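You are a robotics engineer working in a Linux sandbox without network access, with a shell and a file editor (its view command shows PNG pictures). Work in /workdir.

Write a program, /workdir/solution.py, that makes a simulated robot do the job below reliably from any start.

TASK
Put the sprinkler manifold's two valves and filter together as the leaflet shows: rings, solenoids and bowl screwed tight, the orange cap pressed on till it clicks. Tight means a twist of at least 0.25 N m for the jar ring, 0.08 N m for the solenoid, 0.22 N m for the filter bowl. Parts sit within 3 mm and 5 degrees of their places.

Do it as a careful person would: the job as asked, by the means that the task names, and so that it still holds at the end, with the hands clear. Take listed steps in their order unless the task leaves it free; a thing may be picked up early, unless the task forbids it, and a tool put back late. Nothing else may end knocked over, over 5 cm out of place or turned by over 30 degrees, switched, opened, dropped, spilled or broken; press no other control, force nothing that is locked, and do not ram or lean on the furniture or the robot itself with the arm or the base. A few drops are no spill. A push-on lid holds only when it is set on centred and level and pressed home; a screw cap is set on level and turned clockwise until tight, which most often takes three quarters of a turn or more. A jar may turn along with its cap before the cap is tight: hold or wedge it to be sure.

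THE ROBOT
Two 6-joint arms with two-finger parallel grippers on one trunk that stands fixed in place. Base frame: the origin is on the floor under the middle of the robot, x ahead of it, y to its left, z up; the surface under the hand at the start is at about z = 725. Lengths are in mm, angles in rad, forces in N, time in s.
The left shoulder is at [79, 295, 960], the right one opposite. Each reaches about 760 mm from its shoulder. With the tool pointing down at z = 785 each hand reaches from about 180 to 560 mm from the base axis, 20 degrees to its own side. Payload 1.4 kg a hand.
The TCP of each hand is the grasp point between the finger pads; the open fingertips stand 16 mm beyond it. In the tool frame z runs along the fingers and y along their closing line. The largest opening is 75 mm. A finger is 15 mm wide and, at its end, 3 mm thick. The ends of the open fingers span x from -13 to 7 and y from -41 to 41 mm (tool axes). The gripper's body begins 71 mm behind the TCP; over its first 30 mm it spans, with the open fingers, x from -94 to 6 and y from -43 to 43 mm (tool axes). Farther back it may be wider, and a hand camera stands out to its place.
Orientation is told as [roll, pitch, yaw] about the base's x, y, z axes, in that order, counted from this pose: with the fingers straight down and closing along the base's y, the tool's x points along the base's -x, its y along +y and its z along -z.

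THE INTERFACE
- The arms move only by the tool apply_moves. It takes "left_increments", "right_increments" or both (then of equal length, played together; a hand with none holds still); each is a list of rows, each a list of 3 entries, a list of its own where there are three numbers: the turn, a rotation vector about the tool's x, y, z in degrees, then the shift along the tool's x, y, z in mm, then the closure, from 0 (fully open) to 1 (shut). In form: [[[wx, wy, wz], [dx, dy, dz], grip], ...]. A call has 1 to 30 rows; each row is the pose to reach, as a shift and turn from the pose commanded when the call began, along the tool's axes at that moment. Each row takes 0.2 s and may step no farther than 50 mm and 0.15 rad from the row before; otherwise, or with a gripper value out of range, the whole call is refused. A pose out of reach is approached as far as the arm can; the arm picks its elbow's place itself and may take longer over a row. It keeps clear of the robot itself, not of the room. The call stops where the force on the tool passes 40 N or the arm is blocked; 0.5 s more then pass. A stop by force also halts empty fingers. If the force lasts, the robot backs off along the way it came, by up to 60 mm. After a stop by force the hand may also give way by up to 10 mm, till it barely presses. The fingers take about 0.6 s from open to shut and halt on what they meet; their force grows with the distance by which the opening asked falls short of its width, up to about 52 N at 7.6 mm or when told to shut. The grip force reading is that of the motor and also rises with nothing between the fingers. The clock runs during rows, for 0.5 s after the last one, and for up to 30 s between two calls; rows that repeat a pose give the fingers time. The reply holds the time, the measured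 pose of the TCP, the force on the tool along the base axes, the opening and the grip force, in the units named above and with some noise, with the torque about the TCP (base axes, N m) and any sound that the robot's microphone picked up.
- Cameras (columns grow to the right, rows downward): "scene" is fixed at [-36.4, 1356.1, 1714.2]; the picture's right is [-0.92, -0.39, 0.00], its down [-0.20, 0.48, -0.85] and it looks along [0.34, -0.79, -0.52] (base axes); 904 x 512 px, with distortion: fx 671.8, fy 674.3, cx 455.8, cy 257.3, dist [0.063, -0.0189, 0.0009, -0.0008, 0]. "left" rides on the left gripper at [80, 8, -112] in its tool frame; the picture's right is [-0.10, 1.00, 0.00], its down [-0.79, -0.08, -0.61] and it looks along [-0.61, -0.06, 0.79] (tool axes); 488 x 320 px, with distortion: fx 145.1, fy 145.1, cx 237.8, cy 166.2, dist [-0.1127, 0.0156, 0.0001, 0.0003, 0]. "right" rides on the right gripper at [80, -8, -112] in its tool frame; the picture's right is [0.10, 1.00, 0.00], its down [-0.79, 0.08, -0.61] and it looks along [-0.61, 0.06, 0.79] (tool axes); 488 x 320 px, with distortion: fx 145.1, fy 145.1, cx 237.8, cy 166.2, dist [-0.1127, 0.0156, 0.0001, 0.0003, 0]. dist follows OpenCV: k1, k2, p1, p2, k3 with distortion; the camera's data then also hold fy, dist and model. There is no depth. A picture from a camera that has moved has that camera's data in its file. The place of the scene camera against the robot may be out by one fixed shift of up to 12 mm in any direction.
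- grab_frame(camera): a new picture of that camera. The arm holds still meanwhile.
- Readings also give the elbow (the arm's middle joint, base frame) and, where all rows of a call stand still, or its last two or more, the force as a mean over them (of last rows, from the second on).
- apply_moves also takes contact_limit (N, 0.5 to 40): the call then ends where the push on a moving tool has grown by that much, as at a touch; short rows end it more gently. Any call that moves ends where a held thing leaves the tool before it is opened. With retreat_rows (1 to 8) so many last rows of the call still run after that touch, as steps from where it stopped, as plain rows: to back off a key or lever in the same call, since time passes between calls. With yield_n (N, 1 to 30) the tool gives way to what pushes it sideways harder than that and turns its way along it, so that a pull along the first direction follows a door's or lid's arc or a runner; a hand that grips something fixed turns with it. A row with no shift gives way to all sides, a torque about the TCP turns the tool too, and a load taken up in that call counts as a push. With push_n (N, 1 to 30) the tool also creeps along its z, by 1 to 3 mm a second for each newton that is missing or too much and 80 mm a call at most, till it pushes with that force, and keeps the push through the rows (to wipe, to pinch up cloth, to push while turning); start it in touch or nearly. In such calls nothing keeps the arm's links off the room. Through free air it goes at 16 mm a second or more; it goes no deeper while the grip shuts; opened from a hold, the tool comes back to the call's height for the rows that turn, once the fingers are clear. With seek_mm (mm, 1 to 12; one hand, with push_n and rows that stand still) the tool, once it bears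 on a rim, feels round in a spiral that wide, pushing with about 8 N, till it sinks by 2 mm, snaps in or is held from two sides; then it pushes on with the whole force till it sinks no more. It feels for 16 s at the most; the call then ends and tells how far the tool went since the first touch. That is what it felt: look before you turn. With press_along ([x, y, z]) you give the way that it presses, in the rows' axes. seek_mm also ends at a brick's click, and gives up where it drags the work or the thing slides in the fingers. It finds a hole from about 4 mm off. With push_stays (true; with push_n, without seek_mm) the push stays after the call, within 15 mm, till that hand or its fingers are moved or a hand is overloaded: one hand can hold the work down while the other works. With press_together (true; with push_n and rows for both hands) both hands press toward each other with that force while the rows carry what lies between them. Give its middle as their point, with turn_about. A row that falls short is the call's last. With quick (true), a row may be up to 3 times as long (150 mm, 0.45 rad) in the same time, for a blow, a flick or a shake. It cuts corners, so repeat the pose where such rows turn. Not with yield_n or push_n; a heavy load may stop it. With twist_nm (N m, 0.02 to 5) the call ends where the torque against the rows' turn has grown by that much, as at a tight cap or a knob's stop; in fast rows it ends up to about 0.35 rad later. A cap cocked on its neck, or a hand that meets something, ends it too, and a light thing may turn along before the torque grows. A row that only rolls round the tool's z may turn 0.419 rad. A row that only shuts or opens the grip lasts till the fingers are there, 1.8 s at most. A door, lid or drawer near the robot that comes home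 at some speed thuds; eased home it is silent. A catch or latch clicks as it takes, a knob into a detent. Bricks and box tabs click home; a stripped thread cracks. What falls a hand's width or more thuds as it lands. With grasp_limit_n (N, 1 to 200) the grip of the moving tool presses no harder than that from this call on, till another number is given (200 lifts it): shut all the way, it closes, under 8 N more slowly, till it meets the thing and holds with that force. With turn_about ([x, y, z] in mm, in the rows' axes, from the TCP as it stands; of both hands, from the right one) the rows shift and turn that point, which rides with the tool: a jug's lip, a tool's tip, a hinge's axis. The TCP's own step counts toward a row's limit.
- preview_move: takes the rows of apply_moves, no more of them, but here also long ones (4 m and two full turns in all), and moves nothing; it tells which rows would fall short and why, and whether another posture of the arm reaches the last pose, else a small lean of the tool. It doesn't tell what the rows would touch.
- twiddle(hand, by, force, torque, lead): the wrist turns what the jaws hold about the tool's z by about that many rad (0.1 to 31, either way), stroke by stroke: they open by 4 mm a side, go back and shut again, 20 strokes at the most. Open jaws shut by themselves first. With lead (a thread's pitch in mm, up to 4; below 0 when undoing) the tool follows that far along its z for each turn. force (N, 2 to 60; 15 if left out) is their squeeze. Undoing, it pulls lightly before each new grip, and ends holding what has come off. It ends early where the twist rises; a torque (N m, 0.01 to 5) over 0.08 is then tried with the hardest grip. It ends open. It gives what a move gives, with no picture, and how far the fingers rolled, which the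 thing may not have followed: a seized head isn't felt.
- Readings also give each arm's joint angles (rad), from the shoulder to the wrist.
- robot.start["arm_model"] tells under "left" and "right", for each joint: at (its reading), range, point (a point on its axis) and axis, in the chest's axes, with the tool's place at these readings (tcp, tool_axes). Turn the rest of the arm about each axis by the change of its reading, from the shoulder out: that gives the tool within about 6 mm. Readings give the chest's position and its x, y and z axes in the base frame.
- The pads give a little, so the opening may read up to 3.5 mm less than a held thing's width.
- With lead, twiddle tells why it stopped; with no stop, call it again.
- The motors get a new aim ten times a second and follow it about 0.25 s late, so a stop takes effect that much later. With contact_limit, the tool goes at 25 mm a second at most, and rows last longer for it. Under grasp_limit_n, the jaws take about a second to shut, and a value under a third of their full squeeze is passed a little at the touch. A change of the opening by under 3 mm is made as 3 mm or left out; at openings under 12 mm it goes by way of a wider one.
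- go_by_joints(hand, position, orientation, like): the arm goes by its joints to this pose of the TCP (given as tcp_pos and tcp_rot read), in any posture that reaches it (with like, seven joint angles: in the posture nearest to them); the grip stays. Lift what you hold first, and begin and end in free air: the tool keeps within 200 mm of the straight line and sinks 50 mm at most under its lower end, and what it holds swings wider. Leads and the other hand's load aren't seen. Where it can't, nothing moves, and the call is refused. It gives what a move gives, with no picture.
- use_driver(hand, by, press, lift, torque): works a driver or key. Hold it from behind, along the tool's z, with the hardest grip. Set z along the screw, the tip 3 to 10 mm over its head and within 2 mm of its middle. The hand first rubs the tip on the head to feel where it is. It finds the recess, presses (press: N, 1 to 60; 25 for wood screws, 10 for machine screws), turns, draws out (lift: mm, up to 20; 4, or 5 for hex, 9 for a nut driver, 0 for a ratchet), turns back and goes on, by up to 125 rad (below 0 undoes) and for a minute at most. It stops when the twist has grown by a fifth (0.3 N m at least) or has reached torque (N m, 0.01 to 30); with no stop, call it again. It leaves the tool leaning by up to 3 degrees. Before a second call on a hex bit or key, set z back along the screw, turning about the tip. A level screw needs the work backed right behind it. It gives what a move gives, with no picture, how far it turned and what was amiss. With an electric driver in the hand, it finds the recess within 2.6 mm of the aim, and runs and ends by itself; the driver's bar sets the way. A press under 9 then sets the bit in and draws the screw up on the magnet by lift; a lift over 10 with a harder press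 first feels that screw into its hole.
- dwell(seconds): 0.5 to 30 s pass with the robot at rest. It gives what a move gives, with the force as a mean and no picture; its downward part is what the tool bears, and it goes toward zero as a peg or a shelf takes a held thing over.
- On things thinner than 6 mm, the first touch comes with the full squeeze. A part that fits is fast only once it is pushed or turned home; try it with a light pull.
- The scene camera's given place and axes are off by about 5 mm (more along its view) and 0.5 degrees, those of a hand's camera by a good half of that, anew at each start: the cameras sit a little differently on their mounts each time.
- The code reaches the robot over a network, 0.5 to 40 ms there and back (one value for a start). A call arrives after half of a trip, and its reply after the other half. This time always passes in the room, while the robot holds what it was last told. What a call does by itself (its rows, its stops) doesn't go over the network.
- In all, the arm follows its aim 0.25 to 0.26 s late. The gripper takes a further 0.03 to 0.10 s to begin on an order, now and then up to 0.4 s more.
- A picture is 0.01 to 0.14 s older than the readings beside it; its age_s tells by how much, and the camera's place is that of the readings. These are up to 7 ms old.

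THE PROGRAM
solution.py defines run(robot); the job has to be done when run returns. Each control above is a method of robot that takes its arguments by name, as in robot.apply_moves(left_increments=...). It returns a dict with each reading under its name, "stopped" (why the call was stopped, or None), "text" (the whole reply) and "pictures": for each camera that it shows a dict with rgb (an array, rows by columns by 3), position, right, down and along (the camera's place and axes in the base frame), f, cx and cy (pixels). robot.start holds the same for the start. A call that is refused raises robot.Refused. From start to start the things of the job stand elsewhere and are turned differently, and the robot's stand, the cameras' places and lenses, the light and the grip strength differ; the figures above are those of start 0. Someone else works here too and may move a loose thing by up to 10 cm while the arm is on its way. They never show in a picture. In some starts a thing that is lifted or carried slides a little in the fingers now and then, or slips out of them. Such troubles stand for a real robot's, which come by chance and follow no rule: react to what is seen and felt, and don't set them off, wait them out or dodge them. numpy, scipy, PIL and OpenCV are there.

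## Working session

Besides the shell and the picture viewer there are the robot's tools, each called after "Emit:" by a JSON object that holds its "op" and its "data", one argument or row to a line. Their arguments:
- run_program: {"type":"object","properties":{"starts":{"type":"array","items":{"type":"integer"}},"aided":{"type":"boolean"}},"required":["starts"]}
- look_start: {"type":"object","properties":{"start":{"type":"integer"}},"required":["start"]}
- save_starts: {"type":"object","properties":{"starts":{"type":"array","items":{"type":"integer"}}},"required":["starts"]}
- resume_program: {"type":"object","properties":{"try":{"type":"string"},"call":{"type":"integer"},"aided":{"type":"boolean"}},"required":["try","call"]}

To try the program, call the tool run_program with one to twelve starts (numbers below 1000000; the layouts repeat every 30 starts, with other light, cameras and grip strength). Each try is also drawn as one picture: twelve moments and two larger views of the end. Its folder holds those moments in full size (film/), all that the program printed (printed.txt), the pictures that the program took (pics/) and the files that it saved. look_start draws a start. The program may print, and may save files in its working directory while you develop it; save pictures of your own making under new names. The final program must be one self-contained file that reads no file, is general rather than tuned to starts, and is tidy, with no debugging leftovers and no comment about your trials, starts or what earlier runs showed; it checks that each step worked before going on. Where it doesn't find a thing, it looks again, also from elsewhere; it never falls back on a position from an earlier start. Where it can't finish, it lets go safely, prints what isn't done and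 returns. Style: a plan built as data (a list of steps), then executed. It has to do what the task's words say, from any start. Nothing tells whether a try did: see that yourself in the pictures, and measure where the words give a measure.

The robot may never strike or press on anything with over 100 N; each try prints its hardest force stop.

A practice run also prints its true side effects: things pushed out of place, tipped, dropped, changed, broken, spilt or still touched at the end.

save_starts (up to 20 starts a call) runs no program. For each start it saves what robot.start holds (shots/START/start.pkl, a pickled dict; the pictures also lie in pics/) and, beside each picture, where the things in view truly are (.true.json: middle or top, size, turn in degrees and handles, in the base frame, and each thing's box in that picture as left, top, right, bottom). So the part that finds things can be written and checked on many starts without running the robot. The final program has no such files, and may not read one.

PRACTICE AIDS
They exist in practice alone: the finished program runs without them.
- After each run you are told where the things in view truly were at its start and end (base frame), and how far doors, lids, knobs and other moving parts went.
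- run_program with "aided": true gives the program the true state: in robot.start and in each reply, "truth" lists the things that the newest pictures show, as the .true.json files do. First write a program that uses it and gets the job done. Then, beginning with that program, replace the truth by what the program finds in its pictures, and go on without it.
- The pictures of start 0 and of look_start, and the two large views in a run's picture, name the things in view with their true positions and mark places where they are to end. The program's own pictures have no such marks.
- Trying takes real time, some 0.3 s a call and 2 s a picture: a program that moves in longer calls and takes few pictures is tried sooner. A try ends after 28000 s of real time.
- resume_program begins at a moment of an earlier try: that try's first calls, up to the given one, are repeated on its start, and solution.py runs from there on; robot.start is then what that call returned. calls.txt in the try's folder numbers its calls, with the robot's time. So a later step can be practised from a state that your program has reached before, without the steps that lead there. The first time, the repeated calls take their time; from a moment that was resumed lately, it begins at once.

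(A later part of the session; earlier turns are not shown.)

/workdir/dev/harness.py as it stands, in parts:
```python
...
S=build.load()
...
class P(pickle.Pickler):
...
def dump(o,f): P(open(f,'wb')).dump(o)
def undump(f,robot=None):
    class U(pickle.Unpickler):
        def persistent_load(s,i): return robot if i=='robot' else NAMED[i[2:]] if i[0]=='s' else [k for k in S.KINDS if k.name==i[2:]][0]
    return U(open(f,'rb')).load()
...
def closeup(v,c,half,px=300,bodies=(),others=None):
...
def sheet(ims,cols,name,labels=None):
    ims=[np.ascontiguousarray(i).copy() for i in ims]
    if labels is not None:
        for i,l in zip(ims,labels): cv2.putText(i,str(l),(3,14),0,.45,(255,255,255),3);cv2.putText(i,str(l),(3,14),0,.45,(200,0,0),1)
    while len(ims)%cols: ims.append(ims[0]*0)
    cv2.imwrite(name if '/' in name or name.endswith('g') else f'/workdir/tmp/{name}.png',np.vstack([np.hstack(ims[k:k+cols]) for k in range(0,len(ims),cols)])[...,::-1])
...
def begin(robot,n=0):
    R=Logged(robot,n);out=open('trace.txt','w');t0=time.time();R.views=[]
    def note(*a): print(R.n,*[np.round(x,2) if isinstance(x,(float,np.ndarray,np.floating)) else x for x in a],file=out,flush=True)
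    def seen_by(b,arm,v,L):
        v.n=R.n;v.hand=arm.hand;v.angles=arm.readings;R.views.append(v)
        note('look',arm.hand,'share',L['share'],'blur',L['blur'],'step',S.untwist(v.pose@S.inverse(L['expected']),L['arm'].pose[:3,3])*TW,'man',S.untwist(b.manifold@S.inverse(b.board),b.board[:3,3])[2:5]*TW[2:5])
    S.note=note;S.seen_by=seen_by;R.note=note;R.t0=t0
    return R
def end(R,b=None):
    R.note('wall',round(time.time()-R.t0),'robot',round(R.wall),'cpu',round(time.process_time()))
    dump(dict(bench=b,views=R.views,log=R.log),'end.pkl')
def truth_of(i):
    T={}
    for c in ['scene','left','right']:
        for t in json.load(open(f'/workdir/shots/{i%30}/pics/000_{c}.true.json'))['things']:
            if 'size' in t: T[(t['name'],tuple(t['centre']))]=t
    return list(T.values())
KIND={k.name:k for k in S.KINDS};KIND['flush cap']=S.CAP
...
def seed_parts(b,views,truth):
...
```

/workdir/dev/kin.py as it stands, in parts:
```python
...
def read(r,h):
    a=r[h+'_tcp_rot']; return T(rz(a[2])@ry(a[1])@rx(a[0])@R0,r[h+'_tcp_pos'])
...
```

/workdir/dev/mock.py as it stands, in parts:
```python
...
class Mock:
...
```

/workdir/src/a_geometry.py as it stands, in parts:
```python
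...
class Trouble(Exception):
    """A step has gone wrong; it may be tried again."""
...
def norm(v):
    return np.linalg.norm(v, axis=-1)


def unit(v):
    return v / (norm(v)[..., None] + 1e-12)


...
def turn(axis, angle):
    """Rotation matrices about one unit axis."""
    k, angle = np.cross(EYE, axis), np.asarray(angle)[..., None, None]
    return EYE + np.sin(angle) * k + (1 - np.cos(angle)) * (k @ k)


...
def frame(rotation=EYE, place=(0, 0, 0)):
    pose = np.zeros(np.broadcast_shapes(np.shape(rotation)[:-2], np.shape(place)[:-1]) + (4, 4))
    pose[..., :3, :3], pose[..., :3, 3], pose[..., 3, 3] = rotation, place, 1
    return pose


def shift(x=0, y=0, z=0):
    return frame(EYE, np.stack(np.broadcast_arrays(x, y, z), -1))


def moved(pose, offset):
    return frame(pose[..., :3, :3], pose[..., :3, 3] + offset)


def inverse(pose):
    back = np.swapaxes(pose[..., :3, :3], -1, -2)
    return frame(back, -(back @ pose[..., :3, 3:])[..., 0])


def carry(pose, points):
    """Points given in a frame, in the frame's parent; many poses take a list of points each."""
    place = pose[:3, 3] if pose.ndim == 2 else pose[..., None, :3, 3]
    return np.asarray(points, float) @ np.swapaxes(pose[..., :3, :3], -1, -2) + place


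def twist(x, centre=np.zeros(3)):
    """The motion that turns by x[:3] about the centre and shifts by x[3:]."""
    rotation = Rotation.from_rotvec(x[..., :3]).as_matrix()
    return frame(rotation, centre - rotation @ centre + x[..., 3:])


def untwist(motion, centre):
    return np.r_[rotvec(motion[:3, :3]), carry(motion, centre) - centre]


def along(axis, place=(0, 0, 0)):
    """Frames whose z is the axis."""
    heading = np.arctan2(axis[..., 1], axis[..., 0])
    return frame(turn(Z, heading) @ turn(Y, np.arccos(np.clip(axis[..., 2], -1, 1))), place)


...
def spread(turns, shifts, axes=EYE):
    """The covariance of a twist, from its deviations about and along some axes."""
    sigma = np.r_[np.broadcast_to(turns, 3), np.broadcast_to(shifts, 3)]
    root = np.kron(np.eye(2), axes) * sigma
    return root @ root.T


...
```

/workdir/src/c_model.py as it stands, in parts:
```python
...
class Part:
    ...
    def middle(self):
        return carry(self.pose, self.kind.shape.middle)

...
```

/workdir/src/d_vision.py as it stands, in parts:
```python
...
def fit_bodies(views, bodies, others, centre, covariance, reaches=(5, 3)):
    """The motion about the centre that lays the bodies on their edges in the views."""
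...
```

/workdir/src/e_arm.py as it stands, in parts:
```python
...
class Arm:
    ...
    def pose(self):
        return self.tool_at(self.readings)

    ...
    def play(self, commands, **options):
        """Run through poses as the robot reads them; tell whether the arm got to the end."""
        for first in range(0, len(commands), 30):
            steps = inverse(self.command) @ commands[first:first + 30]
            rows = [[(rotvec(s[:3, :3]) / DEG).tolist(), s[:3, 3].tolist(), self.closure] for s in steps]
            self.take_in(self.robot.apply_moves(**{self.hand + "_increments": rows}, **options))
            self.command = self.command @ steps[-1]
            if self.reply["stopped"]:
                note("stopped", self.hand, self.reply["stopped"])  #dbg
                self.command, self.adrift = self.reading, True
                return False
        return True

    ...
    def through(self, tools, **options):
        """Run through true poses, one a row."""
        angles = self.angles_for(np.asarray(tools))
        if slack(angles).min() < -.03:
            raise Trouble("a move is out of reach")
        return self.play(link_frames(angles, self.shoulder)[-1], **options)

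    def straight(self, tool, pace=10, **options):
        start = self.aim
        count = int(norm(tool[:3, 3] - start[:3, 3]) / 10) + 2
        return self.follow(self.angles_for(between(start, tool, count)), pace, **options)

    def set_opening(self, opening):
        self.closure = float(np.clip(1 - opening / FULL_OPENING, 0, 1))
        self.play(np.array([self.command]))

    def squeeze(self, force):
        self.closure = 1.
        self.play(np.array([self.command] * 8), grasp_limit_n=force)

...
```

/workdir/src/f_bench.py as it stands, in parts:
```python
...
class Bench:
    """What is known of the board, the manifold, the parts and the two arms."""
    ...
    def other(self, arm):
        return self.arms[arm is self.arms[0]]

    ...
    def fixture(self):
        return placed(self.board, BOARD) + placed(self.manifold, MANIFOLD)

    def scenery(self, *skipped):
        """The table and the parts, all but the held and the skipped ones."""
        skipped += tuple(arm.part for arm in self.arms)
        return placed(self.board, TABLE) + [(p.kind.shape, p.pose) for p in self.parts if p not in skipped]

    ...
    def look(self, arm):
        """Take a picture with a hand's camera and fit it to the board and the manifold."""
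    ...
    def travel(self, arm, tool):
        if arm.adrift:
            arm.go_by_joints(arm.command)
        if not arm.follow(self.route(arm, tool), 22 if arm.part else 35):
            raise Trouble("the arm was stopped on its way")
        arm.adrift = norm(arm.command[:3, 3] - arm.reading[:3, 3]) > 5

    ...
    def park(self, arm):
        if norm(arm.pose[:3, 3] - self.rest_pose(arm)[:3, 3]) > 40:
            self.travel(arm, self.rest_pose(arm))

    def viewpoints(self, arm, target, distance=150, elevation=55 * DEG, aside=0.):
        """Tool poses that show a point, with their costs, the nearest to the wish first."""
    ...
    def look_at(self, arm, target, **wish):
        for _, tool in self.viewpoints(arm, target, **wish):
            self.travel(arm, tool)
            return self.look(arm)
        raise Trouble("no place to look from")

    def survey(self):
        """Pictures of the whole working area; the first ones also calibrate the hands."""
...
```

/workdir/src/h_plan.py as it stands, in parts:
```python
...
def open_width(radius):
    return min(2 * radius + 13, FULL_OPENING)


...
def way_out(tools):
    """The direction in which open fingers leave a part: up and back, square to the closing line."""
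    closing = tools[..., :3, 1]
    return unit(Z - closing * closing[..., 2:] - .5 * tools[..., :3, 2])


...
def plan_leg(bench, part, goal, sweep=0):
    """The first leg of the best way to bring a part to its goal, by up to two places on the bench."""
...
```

```bash
cd /workdir; cat dev/harness.py dev/mock.py dev/build.py solution.py dev/t14.py dev/t16.py
```

```text
import sys,os,time,pickle,traceback,io,json
os.environ.setdefault('OMP_NUM_THREADS','1')
import numpy as np,cv2
import build
np.set_printoptions(precision=2,suppress=True,linewidth=220)
S=build.load()
class Logged:
    """wraps the robot: counts calls, keeps readings and truth"""
    def __init__(s,robot,n=0):
        s.r=robot;s.start=robot.start;s.Refused=robot.Refused;s.n=n;s.log=[];s.truth=robot.start.get('truth');s.wall=0
    def __getattr__(s,name):
        if name.startswith('__'): raise AttributeError(name)
        f=getattr(s.r,name)
        def call(**k):
            s.n+=1;t=time.time();r=f(**k);s.wall+=time.time()-t
            if r.get('truth'): s.truth=r['truth']
            s.log.append(dict({a:b for a,b in r.items() if a!='pictures'},n=s.n,call=name,args=k));s.lastpic=r.get('pictures') or getattr(s,'lastpic',None)
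            return r
        return call
class P(pickle.Pickler):
    def persistent_id(s,o):
        if isinstance(o,Logged): return 'robot'
        if isinstance(o,S.Kind): return 'k:'+o.name
        if isinstance(o,(S.Lathe,S.Box)) and id(o) in SHAPES: return 's:'+SHAPES[id(o)]
    def reducer_override(s,o):
        if isinstance(o,S.View):
            d=dict(o.__dict__,colours=None);d['image']=cv2.imencode('.png',np.clip(o.image*.8+.5,0,255).astype(np.uint8))[1]
            return mkview,(d,)
        return NotImplemented
def mkview(d):
    v=S.View.__new__(S.View);v.__dict__.update(d);v.image=cv2.imdecode(d['image'],-1).astype(np.float32)/.8;return v
def named():
    d={'k'+k.name:k.shape for k in S.KINDS};d['link']=S.LINK
    d.update({f'f{i}':x for i,x in enumerate(S.FINGER_SHAPES)});d.update({f'p{i}':x[0] for i,x in enumerate(S.PALM)});return d
NAMED=named();SHAPES={id(v):k for k,v in NAMED.items()}
def dump(o,f): P(open(f,'wb')).dump(o)
def undump(f,robot=None):
    class U(pickle.Unpickler):
        def persistent_load(s,i): return robot if i=='robot' else NAMED[i[2:]] if i[0]=='s' else [k for k in S.KINDS if k.name==i[2:]][0]
    return U(open(f,'rb')).load()
def gam(im,g=.7): return (255*(np.clip(im,0,255)/255.)**g).astype(np.uint8)
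def closeup(v,c,half,px=300,bodies=(),others=None):
    o=v.eye;z=S.unit(np.array(c)-o);x=S.unit(np.cross(z,S.Z+1e-3));y=np.cross(z,x);d=S.norm(c-o)
    g=(np.arange(px)-px/2+.5)*half*2/px;Xs=c+g[None,:,None]*x+g[:,None,None]*y
    im=gam(cv2.remap(v.image,v.project(Xs).astype(np.float32),None,cv2.INTER_CUBIC))
    for k,(sh,M) in enumerate(bodies):
        Pn=S.carry(M,sh.outline(S.carry(S.inverse(M),o))[0]);vis=S.cast(list(bodies),o,S.unit(Pn-o))[0]>S.norm(Pn-o)-1
        q=Pn[vis]-o;u=np.c_[q@x,q@y]/(q@z)[:,None]*d*px/2/half+px/2-.5
        for a in u[(abs(u)<2000).all(1)]: cv2.circle(im,tuple(np.round(a*16).astype(int)),10,[(0,255,0),(255,0,255),(0,255,255)][min(k,2)],-1,cv2.LINE_AA,4)
    return im
def overlay(v,bodies,s=2):
    im=cv2.resize(gam(v.image),None,fx=s,fy=s,interpolation=cv2.INTER_CUBIC)
    for sh,M in bodies:
        Pn=S.carry(M,sh.outline(S.carry(S.inverse(M),v.eye))[0]);vis=S.cast(list(bodies),v.eye,S.unit(Pn-v.eye))[0]>S.norm(Pn-v.eye)-1
        u=v.project(Pn[vis])
        for a in u[v.shows(u)]: cv2.circle(im,tuple(np.round(((a+.5)*s-.5)*16).astype(int)),9,(0,255,0),-1,cv2.LINE_AA,4)
    return np.ascontiguousarray(im[::-1,::-1])
def sheet(ims,cols,name,labels=None):
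    ims=[np.ascontiguousarray(i).copy() for i in ims]
    if labels is not None:
        for i,l in zip(ims,labels): cv2.putText(i,str(l),(3,14),0,.45,(255,255,255),3);cv2.putText(i,str(l),(3,14),0,.45,(200,0,0),1)
    while len(ims)%cols: ims.append(ims[0]*0)
    cv2.imwrite(name if '/' in name or name.endswith('g') else f'/workdir/tmp/{name}.png',np.vstack([np.hstack(ims[k:k+cols]) for k in range(0,len(ims),cols)])[...,::-1])
TW=np.array([57.3]*3+[1]*3)
def begin(robot,n=0):
    R=Logged(robot,n);out=open('trace.txt','w');t0=time.time();R.views=[]
    def note(*a): print(R.n,*[np.round(x,2) if isinstance(x,(float,np.ndarray,np.floating)) else x for x in a],file=out,flush=True)
    def seen_by(b,arm,v,L):
        v.n=R.n;v.hand=arm.hand;v.angles=arm.readings;R.views.append(v)
        note('look',arm.hand,'share',L['share'],'blur',L['blur'],'step',S.untwist(v.pose@S.inverse(L['expected']),L['arm'].pose[:3,3])*TW,'man',S.untwist(b.manifold@S.inverse(b.board),b.board[:3,3])[2:5]*TW[2:5])
    S.note=note;S.seen_by=seen_by;R.note=note;R.t0=t0
    return R
def end(R,b=None):
    R.note('wall',round(time.time()-R.t0),'robot',round(R.wall),'cpu',round(time.process_time()))
    dump(dict(bench=b,views=R.views,log=R.log),'end.pkl')
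def truth_of(i):
    T={}
    for c in ['scene','left','right']:
        for t in json.load(open(f'/workdir/shots/{i%30}/pics/000_{c}.true.json'))['things']:
            if 'size' in t: T[(t['name'],tuple(t['centre']))]=t
    return list(T.values())
KIND={k.name:k for k in S.KINDS};KIND['flush cap']=S.CAP
def true_pose(t):
    """truth gives no heading for the axis of a lying part: yaw is that of its x or y axis"""
    k=KIND[t['name']];c=np.array(t['centre'],float);h=np.radians(t['yaw']);tl=np.radians(t['tilt'])
    L=54 if k is S.SOLENOID else k.length
    return [S.frame(S.turn(S.Z,h+d)@S.turn(S.Y,tl),c)@S.shift(z=-L/2) for d in (np.arange(24)*np.pi/12 if 3<t['tilt']<177 else [0])]
def seed_parts(b,views,truth):
    T={(t['name'],tuple(t['centre'])):t for t in truth if 'size' in t and t['name'] in KIND}
    g=[t for t in T.values() if t['name']=='gasket'][0]['centre'];b.W=b.board@S.inverse(S.shift(g[0]+8,g[1]+212,737))
    for t in T.values():
        k=KIND[t['name']];c=S.carry(b.W,t['centre']);V=sorted([v for v in views if v.shows(v.project(c),8)],key=lambda v:S.norm(v.eye-c))[:5];best=[]
        for M in true_pose(t):
            M=b.W@M
            if views:
                m,_,sh=S.fit_bodies(V,[(k.shape,M)],b.fixture()+b.scenery(),c,S.spread(.03 if t['tilt']%180 else 1e-4,(.7,.7,.3)),(3,));best.append((sh,m@M))
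            else: best.append((np.random.rand(),M))
        b.parts.append(S.Part(k,max(best,key=lambda a:a[0])[1],views=V))
    b.surveyed=True
"""kinematic stand-in for the robot, for catching slips in the code before a real try"""
from harness import *
import util
from scipy.spatial.transform import Rotation as Ro
class Refused(Exception): pass
class Mock:
    Refused=Refused
    def __init__(s,i):
        s.start=util.load(i);s.st={k:v for k,v in s.start.items() if k!='pictures'};s.cmd={}
        for h in S.SIDES: s.cmd[h]=S.frame(Ro.from_euler('xyz',s.st[h+'_tcp_rot']).as_matrix()@S.FINGERS_DOWN,s.st[h+'_tcp_pos'])
        s.mount={h:S.inverse(s.cmd[h])@S.View(s.start['pictures'][h]).pose for h in S.SIDES}
        g=[t for t in truth_of(i) if t['name']=='gasket'][0]['centre'];s.B=S.shift(g[0]+8,g[1]+212,737);s.extra=lambda:[];s.calls=0
    def rep(s,h):
        M=s.cmd[h];s.st[h+'_tcp_pos']=M[:3,3].tolist();s.st[h+'_tcp_rot']=Ro.from_matrix(M[:3,:3]@S.FINGERS_DOWN).as_euler('xyz').tolist();s.calls+=1;return dict(s.st)
    def go_by_joints(s,hand,position,orientation):
        s.cmd[hand]=S.frame(Ro.from_euler('xyz',orientation).as_matrix()@S.FINGERS_DOWN,position);return s.rep(hand)
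    def apply_moves(s,**k):
        for h in S.SIDES:
            if h+'_increments' in k:
                rows=k[h+'_increments'];assert 0<len(rows)<=30;c=p=s.cmd[h]
                for w,d,g in rows:
                    M=c@S.frame(Ro.from_rotvec(np.radians(w)).as_matrix(),d);x=S.untwist(M@S.inverse(p),p[:3,3]);p=M
                    assert S.norm(x[:3])<=.15 and S.norm(x[3:])<=50 and 0<=g<=1,x
                s.cmd[h]=M;s.st[h+'_opening']=s.opening(h,75*(1-g));return s.rep(h)
    def opening(s,h,w): return w
    def grab_frame(s,camera):
        p=dict(s.start['pictures'][camera]);C=s.cmd[camera]@s.mount[camera];p.update(position=C[:3,3],right=C[:3,0],down=C[:3,1],along=C[:3,2])
        v=S.View(p);px=v.pixels(1);half=s.st[camera+'_opening']/2
        bodies=S.placed(s.B,S.BOARD+S.MANIFOLD+S.TABLE)+s.extra()+S.placed(s.cmd[camera],S.PALM+[(f,S.shift(y=k*half)) for f,k in zip(S.FINGER_SHAPES,(1,-1))])
        c=S.cast(bodies,v.eye,v.rays(px))[1];im=np.nan_to_num(c,nan=140).reshape(v.size[0],v.size[1],3).transpose(1,0,2)
        p['rgb']=cv2.GaussianBlur(im,None,.8).astype(np.uint8);return dict(pictures={camera:p})
"""python build.py  -> writes solution.py (final, debug lines stripped) ; load() -> module with debug lines"""
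import glob,sys,types,re
def source(debug):
    parts=[open(f).read() for f in sorted(glob.glob('/workdir/src/[a-z]_*.py'))]
    s='\n\n'.join(parts)
    return s if debug else ''.join(l for l in s.splitlines(True) if not l.rstrip().endswith('#dbg'))
def load():
    m=types.ModuleType('sol');sys.modules['sol']=m
    m.note=lambda *a:None;m.seen_by=lambda *a:None;m.mark=lambda *a:None
    for f in sorted(glob.glob('/workdir/src/[a-z]_*.py')): exec(compile(open(f).read(),f,'exec'),m.__dict__)
    return m
if __name__=='__main__': open('/workdir/solution.py','w').write(source(False))
import sys
sys.path.insert(0,'/workdir/dev')
from harness import *
def run(robot):
    R=begin(robot);b=None
    try:
        b=S.Bench(R);b.survey()
    finally: end(R,b)
from mock import *
R=begin(Mock(27));b=S.Bench(R);b.survey();end(R,b)
from mock import *
np.random.seed(int(sys.argv[3]) if len(sys.argv)>3 else 0)
Z={'diaphragm':35,'spring':54.3,'bonnet':46,'jar ring':37,'plunger':77,'solenoid':83.5,'gasket':37,'filter screen':38,'filter bowl':40,'orange cap':119}
for i in range(int(sys.argv[1]),30,int(sys.argv[2])):
    m=Mock(i);b=S.Bench(m);b.board=b.manifold=m.B;seed_parts(b,[],truth_of(i));out=[];t=time.time();N=[]
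    S.note=lambda *a:N.append(a)
    for k in S.KINDS:
        for port in(['middle valve','right valve'] if k.count==2 else ['filter']):
            P=[p for p in b.parts if p.kind is k and not p.port]
            if not P: out.append(k.name[:4]+'?');continue
            p=P[0];goal=b.manifold@S.shift(*S.PORTS[port],Z[k.name]);t1=time.time()
            try:
                S.plan_leg(b,p,goal,4 if k in(S.RING,S.SOLENOID,S.BOWL) else 0);a=N[-1];out.append(f"{k.name.split()[-1][:3]}:{a[2]:.0f}"+''.join(l[0][0].upper()+str(l[1]) for l in a[3])+(f'({time.time()-t1:.0f}s)' if time.time()-t1>5 else ''))
            except S.Trouble as e: out.append(k.name.split()[-1][:3]+':FAIL'+f'({time.time()-t1:.0f}s)')
            p.pose=goal;p.port=port
    print(i,m.B[:2,3],' '.join(out),round(time.time()-t),flush=True)
```

View /workdir/start0/pics/000_scene.png

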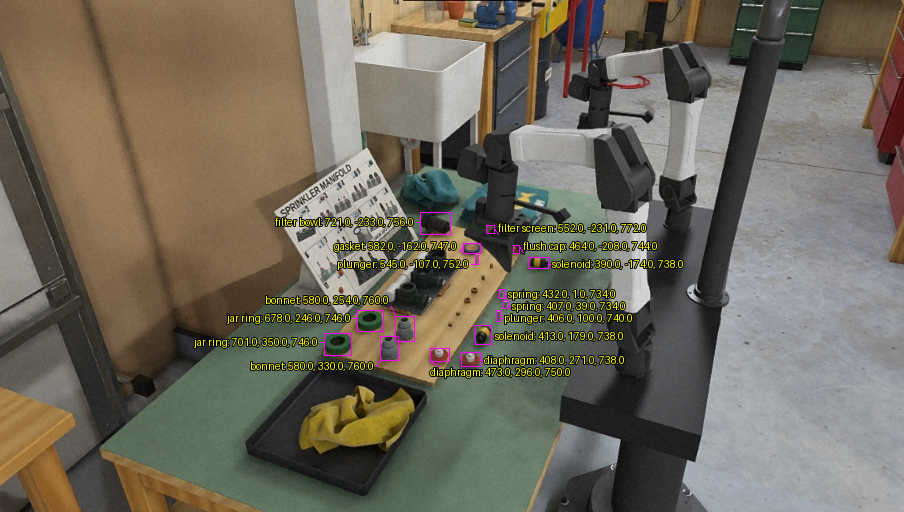

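```bash
cd /workdir; cat > src/i_skills.py <<'EOF'
# ---------------------------------------------------------------- taking and setting down

def refit(bench, part, views, doubt, reaches=(5, 3)):
    """Fit a part's pose to pictures; tell the share of its outline that was found."""
    motion, _, share = fit_bodies(views, [(part.kind.shape, part.pose)], bench.fixture() + bench.scenery(part),
                                  part.middle, doubt, reaches)
    note("refit", part.kind.name, len(views), untwist(motion, part.middle) * ([57] * 3 + [1] * 3), share)  #dbg
    part.pose = motion @ part.pose
    mark(bench, part, views)  #dbg
    return share


def tool_for(target, hold, near):
    """The tool's pose that brings a held part to the target, rolled to be most like another."""
    m = target[:3, :3].T @ near[:3, :3] @ hold[:3, :3]
    return target @ frame(turn(Z, np.arctan2(m[1, 0] - m[0, 1], m[0, 0] + m[1, 1]))) @ inverse(hold)


def home_in(arm, tool, point, away, across, height=1., bias=np.zeros(6), tries=5):
    """Come to a pose from one side, again and again, till what the joints' friction leaves of
    the way is made up for. The miss is judged at a point; the correction is returned."""
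    aside = tool[:3, 1] * min(3., 2.5 * across + 1)
    for attempt in range(tries):
        aim = twist(bias, point) @ tool
        if attempt:
            arm.through([moved(aim, k * away + s * aside) for k, s in ((.6, 0), (1, 1), (1, 1), (1, 0))]
                        + [moved(aim, k * away) for k in (1, .65, .3, 0, 0)])
        else:
            arm.straight(aim, 6)
        miss = untwist(tool @ inverse(arm.pose), point)
        note("miss", miss * ([57] * 3 + [1] * 3))  #dbg
        if norm(miss[3:5]) < across and abs(miss[5]) < height and norm(miss[:3]) < 1.5 * DEG:
            break
        bias = bias + miss * (.8 if attempt < 2 else .5)
    return bias


def take(bench, part, leg):
    arm = leg.arm
    bench.park(bench.other(arm))
    grip = inverse(part.pose) @ leg.take
    away = way_out(leg.take)
    arm.closure = 1 - open_width(leg.radius) / FULL_OPENING
    bench.travel(arm, moved(leg.take, 30 * away))
    part.views.append(bench.look(arm))
    refit(bench, part, part.views, spread(.3 * DEG, (1, 1, .3)))
    tool = part.pose @ grip
    home_in(arm, tool, tool[:3, 3], 7 * away, 1.2, 1.)
    arm.squeeze(part.kind.squeeze)
    note("shut", arm["opening"], 2 * leg.radius, arm["gripper_force"])  #dbg
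    if not -5 < arm["opening"] - 2 * leg.radius < 2:
        raise Trouble(f"the fingers missed the {part.kind.name}")
    view = bench.look(arm)
    refit(bench, part, [view], spread(1 * DEG, (.7, 1.5, .5), along(Z) [:3, :3] @ turn(Z, np.arctan2(tool[1, 1], tool[0, 1]) - np.pi / 2)))
    arm.part, arm.hold, part.views = part, inverse(arm.pose) @ part.pose, []
    arm.straight(moved(arm.aim, 25 * Z), 5)


def check_hold(bench, arm, watcher=None):
    views = [bench.look(arm)] + ([bench.look(watcher)] if watcher else [])
    part = arm.part
    part.pose = arm.pose @ arm.hold
    share = refit(bench, part, views, spread(1.5 * DEG, .8))
    arm.hold = inverse(arm.pose) @ part.pose
    return share


def watch(bench, arm, point):
    """Bring the other hand's camera to where it sees a point from the side."""
    watcher = bench.other(arm)
    own = unit((point - (arm.pose @ arm.mount)[:3, 3]) * [1, 1, 0])
    best = (np.inf, None)
    for count, (cost, tool) in enumerate(bench.viewpoints(watcher, point, 170, 35 * DEG, -30 * DEG * watcher.side)):
        eye = (tool @ watcher.mount)[:3, 3]
        cost += 3 * (unit((point - eye) * [1, 1, 0]) @ own) ** 2
        if cost < best[0]:
            best = cost, tool
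        if count > 30:
            break
    if best[1] is None:
        return None
    bench.travel(watcher, best[1])
    return watcher


def let_go(bench, arm, radius):
    part = arm.part
    part.pose = arm.pose @ arm.hold
    arm.through([arm.pose])
    arm.set_opening(open_width(radius))
    arm.part = None
    arm.straight(moved(arm.aim, 30 * way_out(arm.aim)), 6)
EOF
cat > dev/exp.py <<'EOF'
from harness import *
GZ={'diaphragm':(35,7),'spring':(54.3,6.7),'bonnet':(46,4),'jar ring':(37,22.3),'plunger':(77,6),'solenoid':(83.5,8.5),'gasket':(37,13),'filter screen':(38,12),'filter bowl':(40,10),'orange cap':(119,11)}
def hooks(R):
    R.marks=[]
    def mark(b,part,views):
        for v in views[-2:] if len(views)==2 else views[-1:]:
            R.marks.append((f'{getattr(v,"n","")} {getattr(v,"hand","")[:1]}',np.hstack([closeup(v,part.middle,max(35,part.kind.shape.radius*1.5),200,bb) for bb in ([],[(part.kind.shape,part.pose)])])))
    S.mark=mark
def finish(R,b):
    for k in range(0,len(R.marks),20): sheet([m[1] for m in R.marks[k:k+20]],4,f'marks{k//20}.png',[m[0] for m in R.marks[k:k+20]])
    end(R,b)
def save(R,b,name):
    b.n=R.n;dump(b,f'ck_{name}.pkl');R.note('CHECKPOINT',name,R.n)
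def restore(robot,f):
    R=begin(robot);b=undump(f,R);R.n=b.n;hooks(R);return R,b
def tell(R,b,part):
    c=S.carry(S.inverse(b.W),part.middle);T=[t for t in R.truth if KIND.get(t['name']) is part.kind and 'centre' in t]
    if T:
        t=min(T,key=lambda t:S.norm(t['centre']-c));R.note('TRUTH',t['name'],t['centre'],'tilt',t['tilt'],'yaw',t['yaw'],'est',c,{k:v for k,v in t.items() if k not in('name','centre','tilt','yaw','size','box')})
def rel(b,arm,goal):
    M=S.inverse(goal)@arm.pose@arm.hold;return np.r_[M[:3,3],np.degrees(M[:2,2])]
def state(R,b,arm,goal,what=''):
    R.note(what,'rel',rel(b,arm,goal),'lag',arm.aim[:3,3]-arm.pose[:3,3],'F',np.array(arm['wrist_force']),'M',np.array(arm['moment']),'w',arm['opening'],[l for l in arm.reply['text'].splitlines() if 'sound' in l.lower() or 'heard' in l.lower()])
def bring(R,b,kind,port,part=None,sweep=0):
    z,entry=GZ[kind.name]
    part=part or min([p for p in b.parts if p.kind is kind and not p.port],key=lambda p:-p.middle[1] if port!='right valve' else 0)
    goal=b.manifold@S.shift(*S.PORTS[port],z)
    for _ in range(4):
        leg=S.plan_leg(b,part,goal,sweep);arm=leg.arm
        S.take(b,part,leg)
        if leg.last: break
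        tool=S.tool_for(leg.target,arm.hold,leg.put)
        b.travel(arm,S.moved(tool,25*S.Z));S.check_hold(b,arm);tool=S.tool_for(leg.target,arm.hold,leg.put)
        arm.straight(S.moved(tool,-2.5*S.Z),4);state(R,b,arm,leg.target,'down')
        S.let_go(b,arm,leg.radius);part.pose=S.tool_for(leg.target,S.frame(),part.pose) if 0 else part.pose
        part.views=[b.look(arm)];S.refit(b,part,part.views,S.spread(2*S.DEG,(2,2,.5)));tell(R,b,part)
        part.views.append(b.look_at(arm,part.middle,aside=40*S.DEG));S.refit(b,part,part.views,S.spread(2*S.DEG,(2,2,.5)));tell(R,b,part)
    top=max([50]+[S.carry(S.inverse(b.manifold)@p.pose,p.kind.length*S.Z)[2] for p in b.parts if p.port==port])
    b.travel(arm,S.moved(S.tool_for(goal,arm.hold,leg.put),(top+10-z)*S.Z))
    w=S.watch(b,arm,S.carry(goal,(top-z)*S.Z))
    S.check_hold(b,arm,w);goal=b.manifold@S.shift(*S.PORTS[port],z);state(R,b,arm,goal,'hover');tell(R,b,part)
    return part,leg,w,goal
def insert(R,b,part,leg,w,port,entry=None,over=4):
    arm=leg.arm;z,e=GZ[part.kind.name];entry=entry or e;goal=b.manifold@S.shift(*S.PORTS[port],z)
    tool=S.tool_for(goal,arm.hold,leg.put);p=S.carry(goal,entry*S.Z)
    bias=S.home_in(arm,S.moved(tool,(entry+3)*S.Z),p,6*S.Z,.35)
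    S.check_hold(b,arm,w);goal=b.manifold@S.shift(*S.PORTS[port],z);state(R,b,arm,goal,'entry')
    tool=S.tool_for(goal,arm.hold,leg.put)
    if S.norm(rel(b,arm,goal)[:2])>.45: bias=S.home_in(arm,S.moved(tool,(entry+3)*S.Z),p,6*S.Z,.35,bias=bias);state(R,b,arm,goal,'entry')
    aim=S.twist(bias,p)@tool
    for h in np.linspace(entry,-over,4):
        arm.straight(S.moved(aim,h*S.Z),2);state(R,b,arm,goal,f'down {h:.1f}')
    S.check_hold(b,arm,w);state(R,b,arm,goal,'seen');tell(R,b,part)
    return aim,goal
def release(R,b,part,leg,w,port):
    arm=leg.arm;S.let_go(b,arm,leg.radius);part.port=port
    part.views=[b.look(arm),b.look(w)];S.refit(b,part,part.views,S.spread(2*S.DEG,1.5));tell(R,b,part)
    M=S.inverse(b.manifold@S.shift(*S.PORTS[port]))@part.pose;R.note('RESULT',part.kind.name,M[:3,3],np.degrees(M[:2,2]))
    b.park(w)
EOF
cat > solution.py <<'EOF'
import sys
sys.path.insert(0,'/workdir/dev')
from exp import *
def run(robot):
    R=begin(robot);hooks(R);b=None
    try:
        b=S.Bench(R);V=b.survey();seed_parts(b,V,truth_of(0));save(R,b,'survey')
        for k in (S.DIAPHRAGM,S.SPRING,S.BONNET):
            port='middle valve'
            part,leg,w,goal=bring(R,b,k,port)
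            insert(R,b,part,leg,w,port);release(R,b,part,leg,w,port);save(R,b,k.name)
    except Exception: R.note(traceback.format_exc())
    finally: finish(R,b)
EOF
cat > dev/dry.py <<'EOF'
"""run solution.py on the mock"""
from mock import *
import importlib.util
os.makedirs('/workdir/tmp/dry',exist_ok=True);os.chdir('/workdir/tmp/dry')
sp=importlib.util.spec_from_file_location('solx','/workdir/solution.py');m=importlib.util.module_from_spec(sp);sp.loader.exec_module(m)
M=Mock(int(sys.argv[1]) if len(sys.argv)>1 else 0);M.start['truth']=truth_of(0)
old=S.Arm.squeeze
def sq(a,f):
    old(a,f);a.reply[a.hand+'_opening']=M.w
    M.st[a.hand+'_opening']=M.w
S.Arm.squeeze=sq
ow=S.open_width
def ow2(r): M.w=2*r;return ow(r)
S.open_width=ow2
m.run(M)
EOF
cd dev; time python dry.py; grep -v look /workdir/tmp/dry/trace.txt | cut -c1-200 | tail -30
```

```text
77 TRUTH spring [432.0, 1.0, 734.0] tilt 0 yaw 141.0 est [629.93  50.05 796.29] {'foot_top_z': [725.0, 743.0]}
82 refit spring 2 [-0.16 -0.3   0.   -1.53  0.83  0.03] 0.08
82 TRUTH spring [432.0, 1.0, 734.0] tilt 0 yaw 141.0 est [628.39  50.89 796.32] {'foot_top_z': [725.0, 743.0]}
82 RESULT spring [-1.54  0.8  50.32] [-0.3   0.15]
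83 CHECKPOINT spring 83
83 plan bonnet 0.15 [('left', 50, 15.8, [-0.0, -0.0, 1.0, 612.0, 56.1, 783.0])]
85 refit bonnet 6 [-0.   -0.07  0.   -0.54 -0.01 -0.35] 0.0
86 miss [-0.    0.02  0.   -0.09  0.02 -0.07]
87 shut 32.6 32.6 0.0
88 refit bonnet 1 [0.05 0.02 0.   0.01 0.62 0.08] 0.02
93 refit bonnet 2 [-0.95  0.92 -0.    0.19  0.56  0.53] 0.08
93 hover rel [-0.18  0.2  32.85  0.95  0.96] lag [ 0.01 -0.04 -0.  ] F [ 0.6  0.4 -0.7] M [-0.01  0.   -0.06] w 0.0 []
93 TRUTH bonnet [580.0, 254.0, 760.0] tilt 0 yaw -90.0 est [630.18  50.65 838.85] {'foot_top_z': [737.0, 783.0]}
94 miss [ 0.    0.01  0.   -0.03 -0.02 -0.  ]
96 refit bonnet 2 [ 1.04  0.76 -0.   -0.33 -0.04  1.01] 0.1
96 entry rel [-0.68  0.41  8.03  0.75 -1.04] lag [ 0.04 -0.06 -0.02] F [ 0.6  0.4 -0.7] M [-0.01  0.   -0.06] w 0.0 []
97 miss [ 0.    0.    0.   -0.05 -0.02 -0.01]
97 entry rel [ 0.05  0.02  7.01 -0.    0.  ] lag [ 0.1  -0.08 -0.06] F [ 0.6  0.4 -0.7] M [-0.01  0.   -0.06] w 0.0 []
98 down 4.0 rel [ 0.02  0.03  3.98  0.   -0.  ] lag [ 0.21 -0.14 -0.13] F [ 0.6  0.4 -0.7] M [-0.01  0.   -0.06] w 0.0 []
99 down 1.3 rel [ 0.02  0.03  1.31  0.   -0.  ] lag [ 0.45 -0.25 -0.27] F [ 0.6  0.4 -0.7] M [-0.01  0.   -0.06] w 0.0 []
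100 down -1.3 rel [ 0.02  0.03 -1.35  0.   -0.  ] lag [ 0.91 -0.46 -0.55] F [ 0.6  0.4 -0.7] M [-0.01  0.   -0.06] w 0.0 []
101 down -4.0 rel [ 0.02  0.03 -4.02  0.   -0.  ] lag [ 1.83 -0.9  -1.11] F [ 0.6  0.4 -0.7] M [-0.01  0.   -0.06] w 0.0 []
103 refit bonnet 2 [-0.69  0.67 -0.    0.18  0.    0.67] 0.09
103 seen rel [-0.12 -0.22 -3.33  0.66  0.69] lag [ 1.83 -0.9  -1.11] F [ 0.6  0.4 -0.7] M [-0.01  0.   -0.06] w 0.0 []
103 TRUTH bonnet [580.0, 254.0, 760.0] tilt 0 yaw -90.0 est [630.13  50.13 802.66] {'foot_top_z': [737.0, 783.0]}
108 refit bonnet 2 [-2.43  3.18  0.04 -0.11  0.64 -0.37] 0.1
108 TRUTH bonnet [580.0, 254.0, 760.0] tilt 0 yaw -90.0 est [630.01  50.77 802.29] {'foot_top_z': [737.0, 783.0]}
108 RESULT bonnet [-1.52 -0.56 42.38] [3.86 3.13]
109 CHECKPOINT bonnet 109
109 wall 21 robot 9 cpu 21
real	0m21.316s
user	0m19.936s
sys	0m1.320s
```

```bash
cd /workdir; python - <<'EOF'
s=open('src/e_arm.py').read()
s=s.replace("self.command = self.command @ steps[-1]","self.command = commands[first + len(steps) - 1]")
open('src/e_arm.py','w').write(s)
EOF
cd dev; python dry.py; grep -v look /workdir/tmp/dry/trace.txt | cut -c1-200 | tail -8
```

```text
103 refit bonnet 2 [-0.14  0.23  0.    0.89  0.62  0.55] 0.09
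103 seen rel [ 0.79  0.59 -3.45  0.23  0.15] lag [ 0. -0.  0.] F [ 0.6  0.4 -0.7] M [-0.01  0.   -0.06] w 0.0 []
103 TRUTH bonnet [580.0, 254.0, 760.0] tilt 0 yaw -90.0 est [630.87  50.73 802.55] {'foot_top_z': [737.0, 783.0]}
108 refit bonnet 2 [-0.08  0.69  0.    1.21  0.68 -0.86] 0.08
108 TRUTH bonnet [580.0, 254.0, 760.0] tilt 0 yaw -90.0 est [632.07  51.42 801.69] {'foot_top_z': [737.0, 783.0]}
108 RESULT bonnet [ 1.72  1.23 41.69] [0.92 0.23]
109 CHECKPOINT bonnet 109
109 wall 20 robot 9 cpu 21
```

Emit:
{"op": "run_program", "data": {
  "starts": [0],
  "aided": true
}}

```text
start 0: the program ran to its end; ended at 195 s after 131 calls; force stops 0; side effects: none; picture: runs/010_start0/film.png
truly, at the start (base frame, mm): diaphragm middle [408.0, 271.0, 738.0], turned -171.0 degrees; spring middle [407.0, 39.0, 734.0], turned 52.0 degrees; bonnet middle [580.0, 330.0, 760.0], turned -90.0 degrees; plunger middle [406.0, 100.0, 740.0], turned -96.0 degrees; diaphragm middle [473.0, 296.0, 750.0], turned -147.0 degrees; spring middle [432.0, 1.0, 734.0], turned 141.0 degrees; bonnet middle [580.0, 254.0, 760.0], turned -90.0 degrees; plunger middle [545.0, -107.0, 752.0], turned -152.0 degrees; gasket middle [582.0, -162.0, 747.0], turned -90.0 degrees; filter screen middle [552.0, -231.0, 772.0], turned 149.0 degrees; jar ring middle [701.0, 350.0, 746.0], turned 174.0 degrees; solenoid middle [413.0, 179.0, 738.0], turned -179.0 degrees; jar ring middle [678.0, 246.0, 746.0], turned -90.0 degrees; solenoid middle [390.0, -174.0, 738.0], turned -83.0 degrees; filter bowl middle [721.0, -233.0, 756.0], turned -18.0 degrees; flush cap middle [464.0, -208.0, 744.0], turned 41.0 degrees
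truly, at the end (base frame, mm): diaphragm middle [408.0, 271.0, 738.0], turned -171.0 degrees; bonnet middle [631.0, 50.0, 807.0], turned -100.0 degrees; plunger middle [406.0, 100.0, 740.0], turned -96.0 degrees; spring middle [432.0, 1.0, 734.0], turned 141.0 degrees; bonnet middle [580.0, 254.0, 760.0], turned -90.0 degrees; plunger middle [545.0, -107.0, 752.0], turned -152.0 degrees; gasket middle [582.0, -162.0, 747.0], turned -90.0 degrees; filter screen middle [552.0, -231.0, 772.0], turned 149.0 degrees; jar ring middle [701.0, 350.0, 746.0], turned 174.0 degrees; solenoid middle [413.0, 179.0, 738.0], turned -179.0 degrees; jar ring middle [678.0, 246.0, 746.0], turned -90.0 degrees; solenoid middle [390.0, -174.0, 738.0], turned -83.0 degrees; filter bowl middle [722.0, -228.0, 756.0], turned 71.0 degrees; flush cap middle [464.0, -208.0, 744.0], turned 41.0 degrees; sprinkler manifold middle [636.0, 50.0, 762.0], turned -90.0 degrees; manifold board middle [590.0, 50.0, 738.0], turned -90.0 degrees
```

```bash
cd /workdir/runs/010_start0; grep -v look trace.txt | cut -c1-220
```

```text
17 fingers left [-0.    0.18 -0.06  1.62 -0.91 -2.42] 0.46
32 fingers right [-0.    0.19  0.01 -1.02  2.96  4.18] 0.49
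32 CHECKPOINT survey 32
32 plan diaphragm 0.95 [('left', 40, 16.2, [-0.0, 0.0, 1.0, 612.2, 56.1, 772.0])]
35 refit diaphragm 6 [-0.12  0.09 -0.    0.1   0.23 -0.04] 0.47
36 miss [-0.02 -0.31 -0.08  2.13 -0.05 -0.12]
37 miss [-0.09 -0.21  0.17 -0.35  0.14 -0.03]
38 shut 15.4 19.2 17.6
39 refit diaphragm 1 [ 0.53 -0.83 -0.    0.03  2.72  0.08] 0.24
44 refit diaphragm 2 [0.04 0.62 0.   0.8  0.09 0.16] 0.19
44 hover rel [ 0.56  0.3  25.89  0.63 -0.06] lag [ 1.07  0.08 -0.7 ] F [-10.9   3.9   0.6] M [0.05 0.01 0.  ] w 15.4 []
44 TRUTH diaphragm [630.0, 48.0, 812.0] tilt 1 yaw -172.0 est [630.74  50.39 810.89] {'foot_top_z': [799.0, 826.0]}
45 miss [ 0.02 -0.43  0.26  1.11 -0.65 -1.23]
46 miss [-0.25 -0.11 -0.04  0.26  0.22 -0.3 ]
48 refit diaphragm 2 [ 0.2  -0.32 -0.   -0.12 -0.25 -0.11] 0.22
48 entry rel [ 0.76  0.54 10.69 -0.32 -0.37] lag [ 0.9  -0.14 -1.33] F [0.6 1.8 3.2] M [-0.02  0.07 -0.03] w 15.4 []
49 miss [-0.41  0.21 -0.17  0.34 -0.27  0.79]
50 miss [ 0.17 -0.1   0.2  -0.5   0.03 -0.13]
51 miss [-0.18  0.1  -0.06  0.93  0.29  0.38]
52 miss [ 0.14  0.12  0.03 -0.35 -0.09 -0.51]
53 miss [-0.   -0.08 -0.05 -0.2  -0.17  0.37]
53 entry rel [ 0.21  0.17  9.63  0.08 -0.  ] lag [ 0.67 -0.71 -0.2 ] F [-7.3  3.8  0.6] M [ 0.03  0.05 -0.01] w 15.4 []
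54 down 7.0 rel [ 0.19  0.09  8.62  0.08 -0.  ] lag [ 0.75 -0.65 -2.17] F [ 0.1 -0.1  2. ] M [ 0.    0.07 -0.03] w 15.4 []
55 down 3.3 rel [-0.27 -0.37  4.68  0.14 -0.02] lag [ 1.16 -0.2  -1.91] F [3.7 0.3 3.7] M [-0.04  0.09 -0.01] w 15.4 []
56 down -0.3 rel [ 0.07 -0.38  3.8  -0.01  0.02] lag [ 0.91 -0.21 -4.68] F [-0.3  0.4  6.2] M [-0.07  0.08 -0.06] w 15.4 []
57 down -4.0 rel [ 0.2  -0.46  2.76  0.1  -0.01] lag [ 0.73 -0.11 -7.31] F [-10.8   6.3   9.4] M [-0.1  -0.12 -0.02] w 15.4 []
59 refit diaphragm 2 [ 0.7  -1.26  0.   -0.14 -1.11  0.03] 0.3
59 seen rel [ 0.69 -1.63  4.42 -1.36 -0.62] lag [ 0.74 -0.12 -7.3 ] F [-10.8   6.3   9.4] M [-0.1  -0.12 -0.02] w 15.4 []
59 TRUTH diaphragm [630.0, 47.0, 791.0] tilt 1 yaw -171.0 est [630.47  48.34 789.42] {'foot_top_z': [778.0, 805.0]}
64 refit diaphragm 2 [-1.4   0.31 -0.03 -0.3   0.9  -4.19] 0.41
64 TRUTH diaphragm [630.0, 49.0, 786.0] tilt 0 yaw -172.0 est [630.25  49.2  785.23] {'foot_top_z': [773.0, 799.0]}
64 RESULT diaphragm [-0.04 -0.82 35.24] [-1.05  0.79]
65 CHECKPOINT diaphragm 65
65 plan spring 0.89 [('left', 45, 8.2, [-0.0, 0.0, 1.0, 612.5, 55.8, 791.3])]
67 refit spring 6 [-0.01 -0.11 -0.    0.03 -0.2   0.4 ] 0.48
68 miss [-0.08 -0.49  0.08  1.08  0.57  0.64]
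69 miss [-0.   -0.07  0.06  0.97 -1.37 -0.37]
70 miss [-0.01 -0.14  0.22 -0.12 -0.16  0.08]
71 shut 13.6 13.6 5.5
72 refit spring 1 [0.15 0.35 0.   0.81 0.25 0.51] 0.52
77 refit spring 2 [ 0.16  0.35  0.   -0.11 -0.03 -0.15] 0.41
77 hover rel [-2.75 -2.14 16.89  0.67 -0.64] lag [ 1.19  0.12 -0.64] F [-7.6  3.7  0.4] M [ 0.03  0.04 -0.04] w 13.6 []
77 TRUTH spring [628.0, 47.0, 818.0] tilt 0 yaw 79.0 est [627.93  47.5  817.19] {'foot_top_z': [809.0, 827.0]}
78 miss [-0.15 -0.33  0.26 -0.09  0.1  -1.62]
79 miss [ 0.01  0.29  0.1   0.57  0.04 -0.53]
80 miss [ 0.11 -0.06 -0.18  0.48 -0.06 -0.07]
81 miss [ 0.11 -0.06 -0.18  0.17 -0.16 -0.37]
83 refit spring 2 [-0.03  0.62 -0.    0.26  0.5   0.13] 0.47
83 entry rel [ 0.59  0.93 10.23  0.63  0.14] lag [ 0.74 -0.09 -2.15] F [-0.2  0.   2.1] M [-0.01  0.03 -0.02] w 13.6 []
84 miss [ 0.04 -0.41 -0.27  0.56 -0.19  1.99]
85 miss [ 0.1   0.14  0.01 -0.2  -0.36 -0.64]
86 miss [ 0.09  0.14  0.   -1.19  0.14 -1.12]
87 miss [ 0.09  0.13  0.17  0.24 -0.19 -0.15]
87 entry rel [-0.25  0.2   9.85 -0.13  0.09] lag [ 0.5  -0.55 -1.4 ] F [-0.5 -0.2  1.6] M [ 0.01  0.05 -0.01] w 13.6 []
88 down 6.7 rel [-0.29  0.29  6.87 -0.09  0.01] lag [ 0.59 -0.59 -1.4 ] F [-3.   1.9  1.3] M [0.02 0.06 0.01] w 13.6 []
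89 down 3.1 rel [-0.01  0.33  3.5  -0.14  0.1 ] lag [ 0.32 -0.66 -1.61] F [-1.8  0.9  2.1] M [0.03 0.05 0.04] w 13.6 []
90 down -0.4 rel [-0.35 -0.1   0.01 -0.14  0.1 ] lag [ 0.66 -0.23 -1.69] F [-3.7  2.2  2. ] M [-0.02  0.09 -0.03] w 13.6 []
91 down -4.0 rel [ 0.91 -0.4  -1.03 -0.41  0.21] lag [-0.5   0.02 -4.19] F [-2.5  1.   4.4] M [-0.01  0.1  -0.04] w 13.6 []
93 refit spring 2 [0.31 0.14 0.   0.23 0.83 0.19] 0.66
93 seen rel [ 1.64  1.26 -0.42 -0.27 -0.07] lag [-0.5   0.02 -4.19] F [-2.5  1.   4.4] M [-0.01  0.1  -0.04] w 13.6 []
93 TRUTH spring [631.0, 50.0, 801.0] tilt 0 yaw 80.0 est [632.16  50.93 799.88] {'foot_top_z': [792.0, 810.0]}
98 refit spring 2 [ 0.75  0.15  0.01 -0.29  0.21  1.34] 0.43
98 TRUTH spring [631.0, 50.0, 801.0] tilt 0 yaw 80.0 est [631.87  51.09 801.21] {'foot_top_z': [792.0, 810.0]}
98 RESULT spring [ 1.34  1.68 55.22] [-0.12 -0.82]
99 CHECKPOINT spring 99
99 plan bonnet 0.26 [('left', 55, 15.8, [-0.0, 0.0, 1.0, 612.5, 55.5, 783.0])]
101 refit bonnet 6 [ 0.13 -0.31 -0.   -0.    0.18  0.34] 0.4
102 miss [ 0.12 -0.15 -0.12  1.11  0.23 -0.69]
103 shut 32.5 32.6 25.2
104 refit bonnet 1 [-0.39  0.01 -0.    1.09 -0.27  0.19] 0.41
109 refit bonnet 2 [ 0.29  0.19 -0.   -0.2  -0.12  0.18] 0.47
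109 hover rel [-3.14 -0.11 36.22  0.74 -0.76] lag [ 1.96 -0.09  0.76] F [-7.2  3.8  1.4] M [ 0.03  0.1  -0.03] w 32.5 []
109 TRUTH bonnet [628.0, 49.0, 842.0] tilt 1 yaw -100.0 est [627.76  49.09 842.21] {'foot_top_z': [819.0, 866.0]}
110 miss [-0.13 -0.2   0.11  0.6  -0.5  -1.03]
111 miss [-0.22 -0.37  0.13  0.95 -0.26  0.31]
112 miss [-0.18 -0.08 -0.1   0.24  0.69  0.24]
113 miss [ 0.04  0.02 -0.23 -0.23 -0.9   0.68]
114 miss [ 0.09  0.18 -0.13 -0.6   0.23 -0.24]
116 refit bonnet 2 [-0.04  0.19 -0.    0.39 -0.15 -0.26] 0.39
116 entry rel [1.12 0.1  7.01 0.22 0.05] lag [ 0.51 -0.34 -0.42] F [ 0.1 -1.3  1.1] M [ 0.05  0.03 -0.01] w 32.5 []
117 miss [ 0.15  0.02 -0.13 -0.16  0.14  1.17]
118 miss [ 0.21  0.02  0.08  0.51  0.33 -1.31]
119 miss [0.08 0.03 0.06 0.21 0.23 0.69]
119 entry rel [-0.21 -0.22  6.31 -0.03  0.08] lag [ 1.26 -0.02  0.26] F [ 0.7 -1.3  1.1] M [0.01 0.06 0.03] w 32.5 []
120 down 4.0 rel [-0.77 -0.39  3.15 -0.1   0.09] lag [1.92 0.13 0.45] F [-5.1  2.2  2.3] M [0.03 0.02 0.01] w 32.5 []
121 down 1.3 rel [ 0.2  -0.59  1.   -0.27  0.18] lag [ 1.01  0.29 -0.04] F [-2.4  2.3  1.6] M [ 0.02  0.1  -0.02] w 32.5 []
122 down -1.3 rel [ 0.72 -0.39 -0.28 -0.32  0.25] lag [ 0.5   0.07 -1.42] F [-2.7  0.2  2.5] M [0.09 0.13 0.  ] w 32.5 []
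123 down -4.0 rel [ 1.31  0.08 -0.7  -0.57  0.14] lag [ 0.02 -0.35 -3.62] F [-5.7  3.4  6. ] M [ 0.01  0.17 -0.01] w 32.5 []
125 refit bonnet 2 [-0.57  0.05 -0.01  0.26 -0.06  0.22] 0.41
125 seen rel [ 1.49 -0.59  0.07 -0.29  0.72] lag [ 0.02 -0.35 -3.61] F [-5.7  3.4  6. ] M [ 0.01  0.17 -0.01] w 32.5 []
125 TRUTH bonnet [631.0, 50.0, 806.0] tilt 1 yaw -100.0 est [632.05  49.21 806.06] {'foot_top_z': [783.0, 830.0]}
130 refit bonnet 2 [ 1.23  0.38 -0.   -0.55  0.09  0.32] 0.5
130 TRUTH bonnet [631.0, 50.0, 807.0] tilt 0 yaw -100.0 est [631.5   49.29 806.39] {'foot_top_z': [783.0, 830.0]}
130 RESULT bonnet [ 0.73 -0.03 46.39] [ 0.09 -0.52]
131 CHECKPOINT bonnet 131
131 wall 279 robot 267 cpu 13
```

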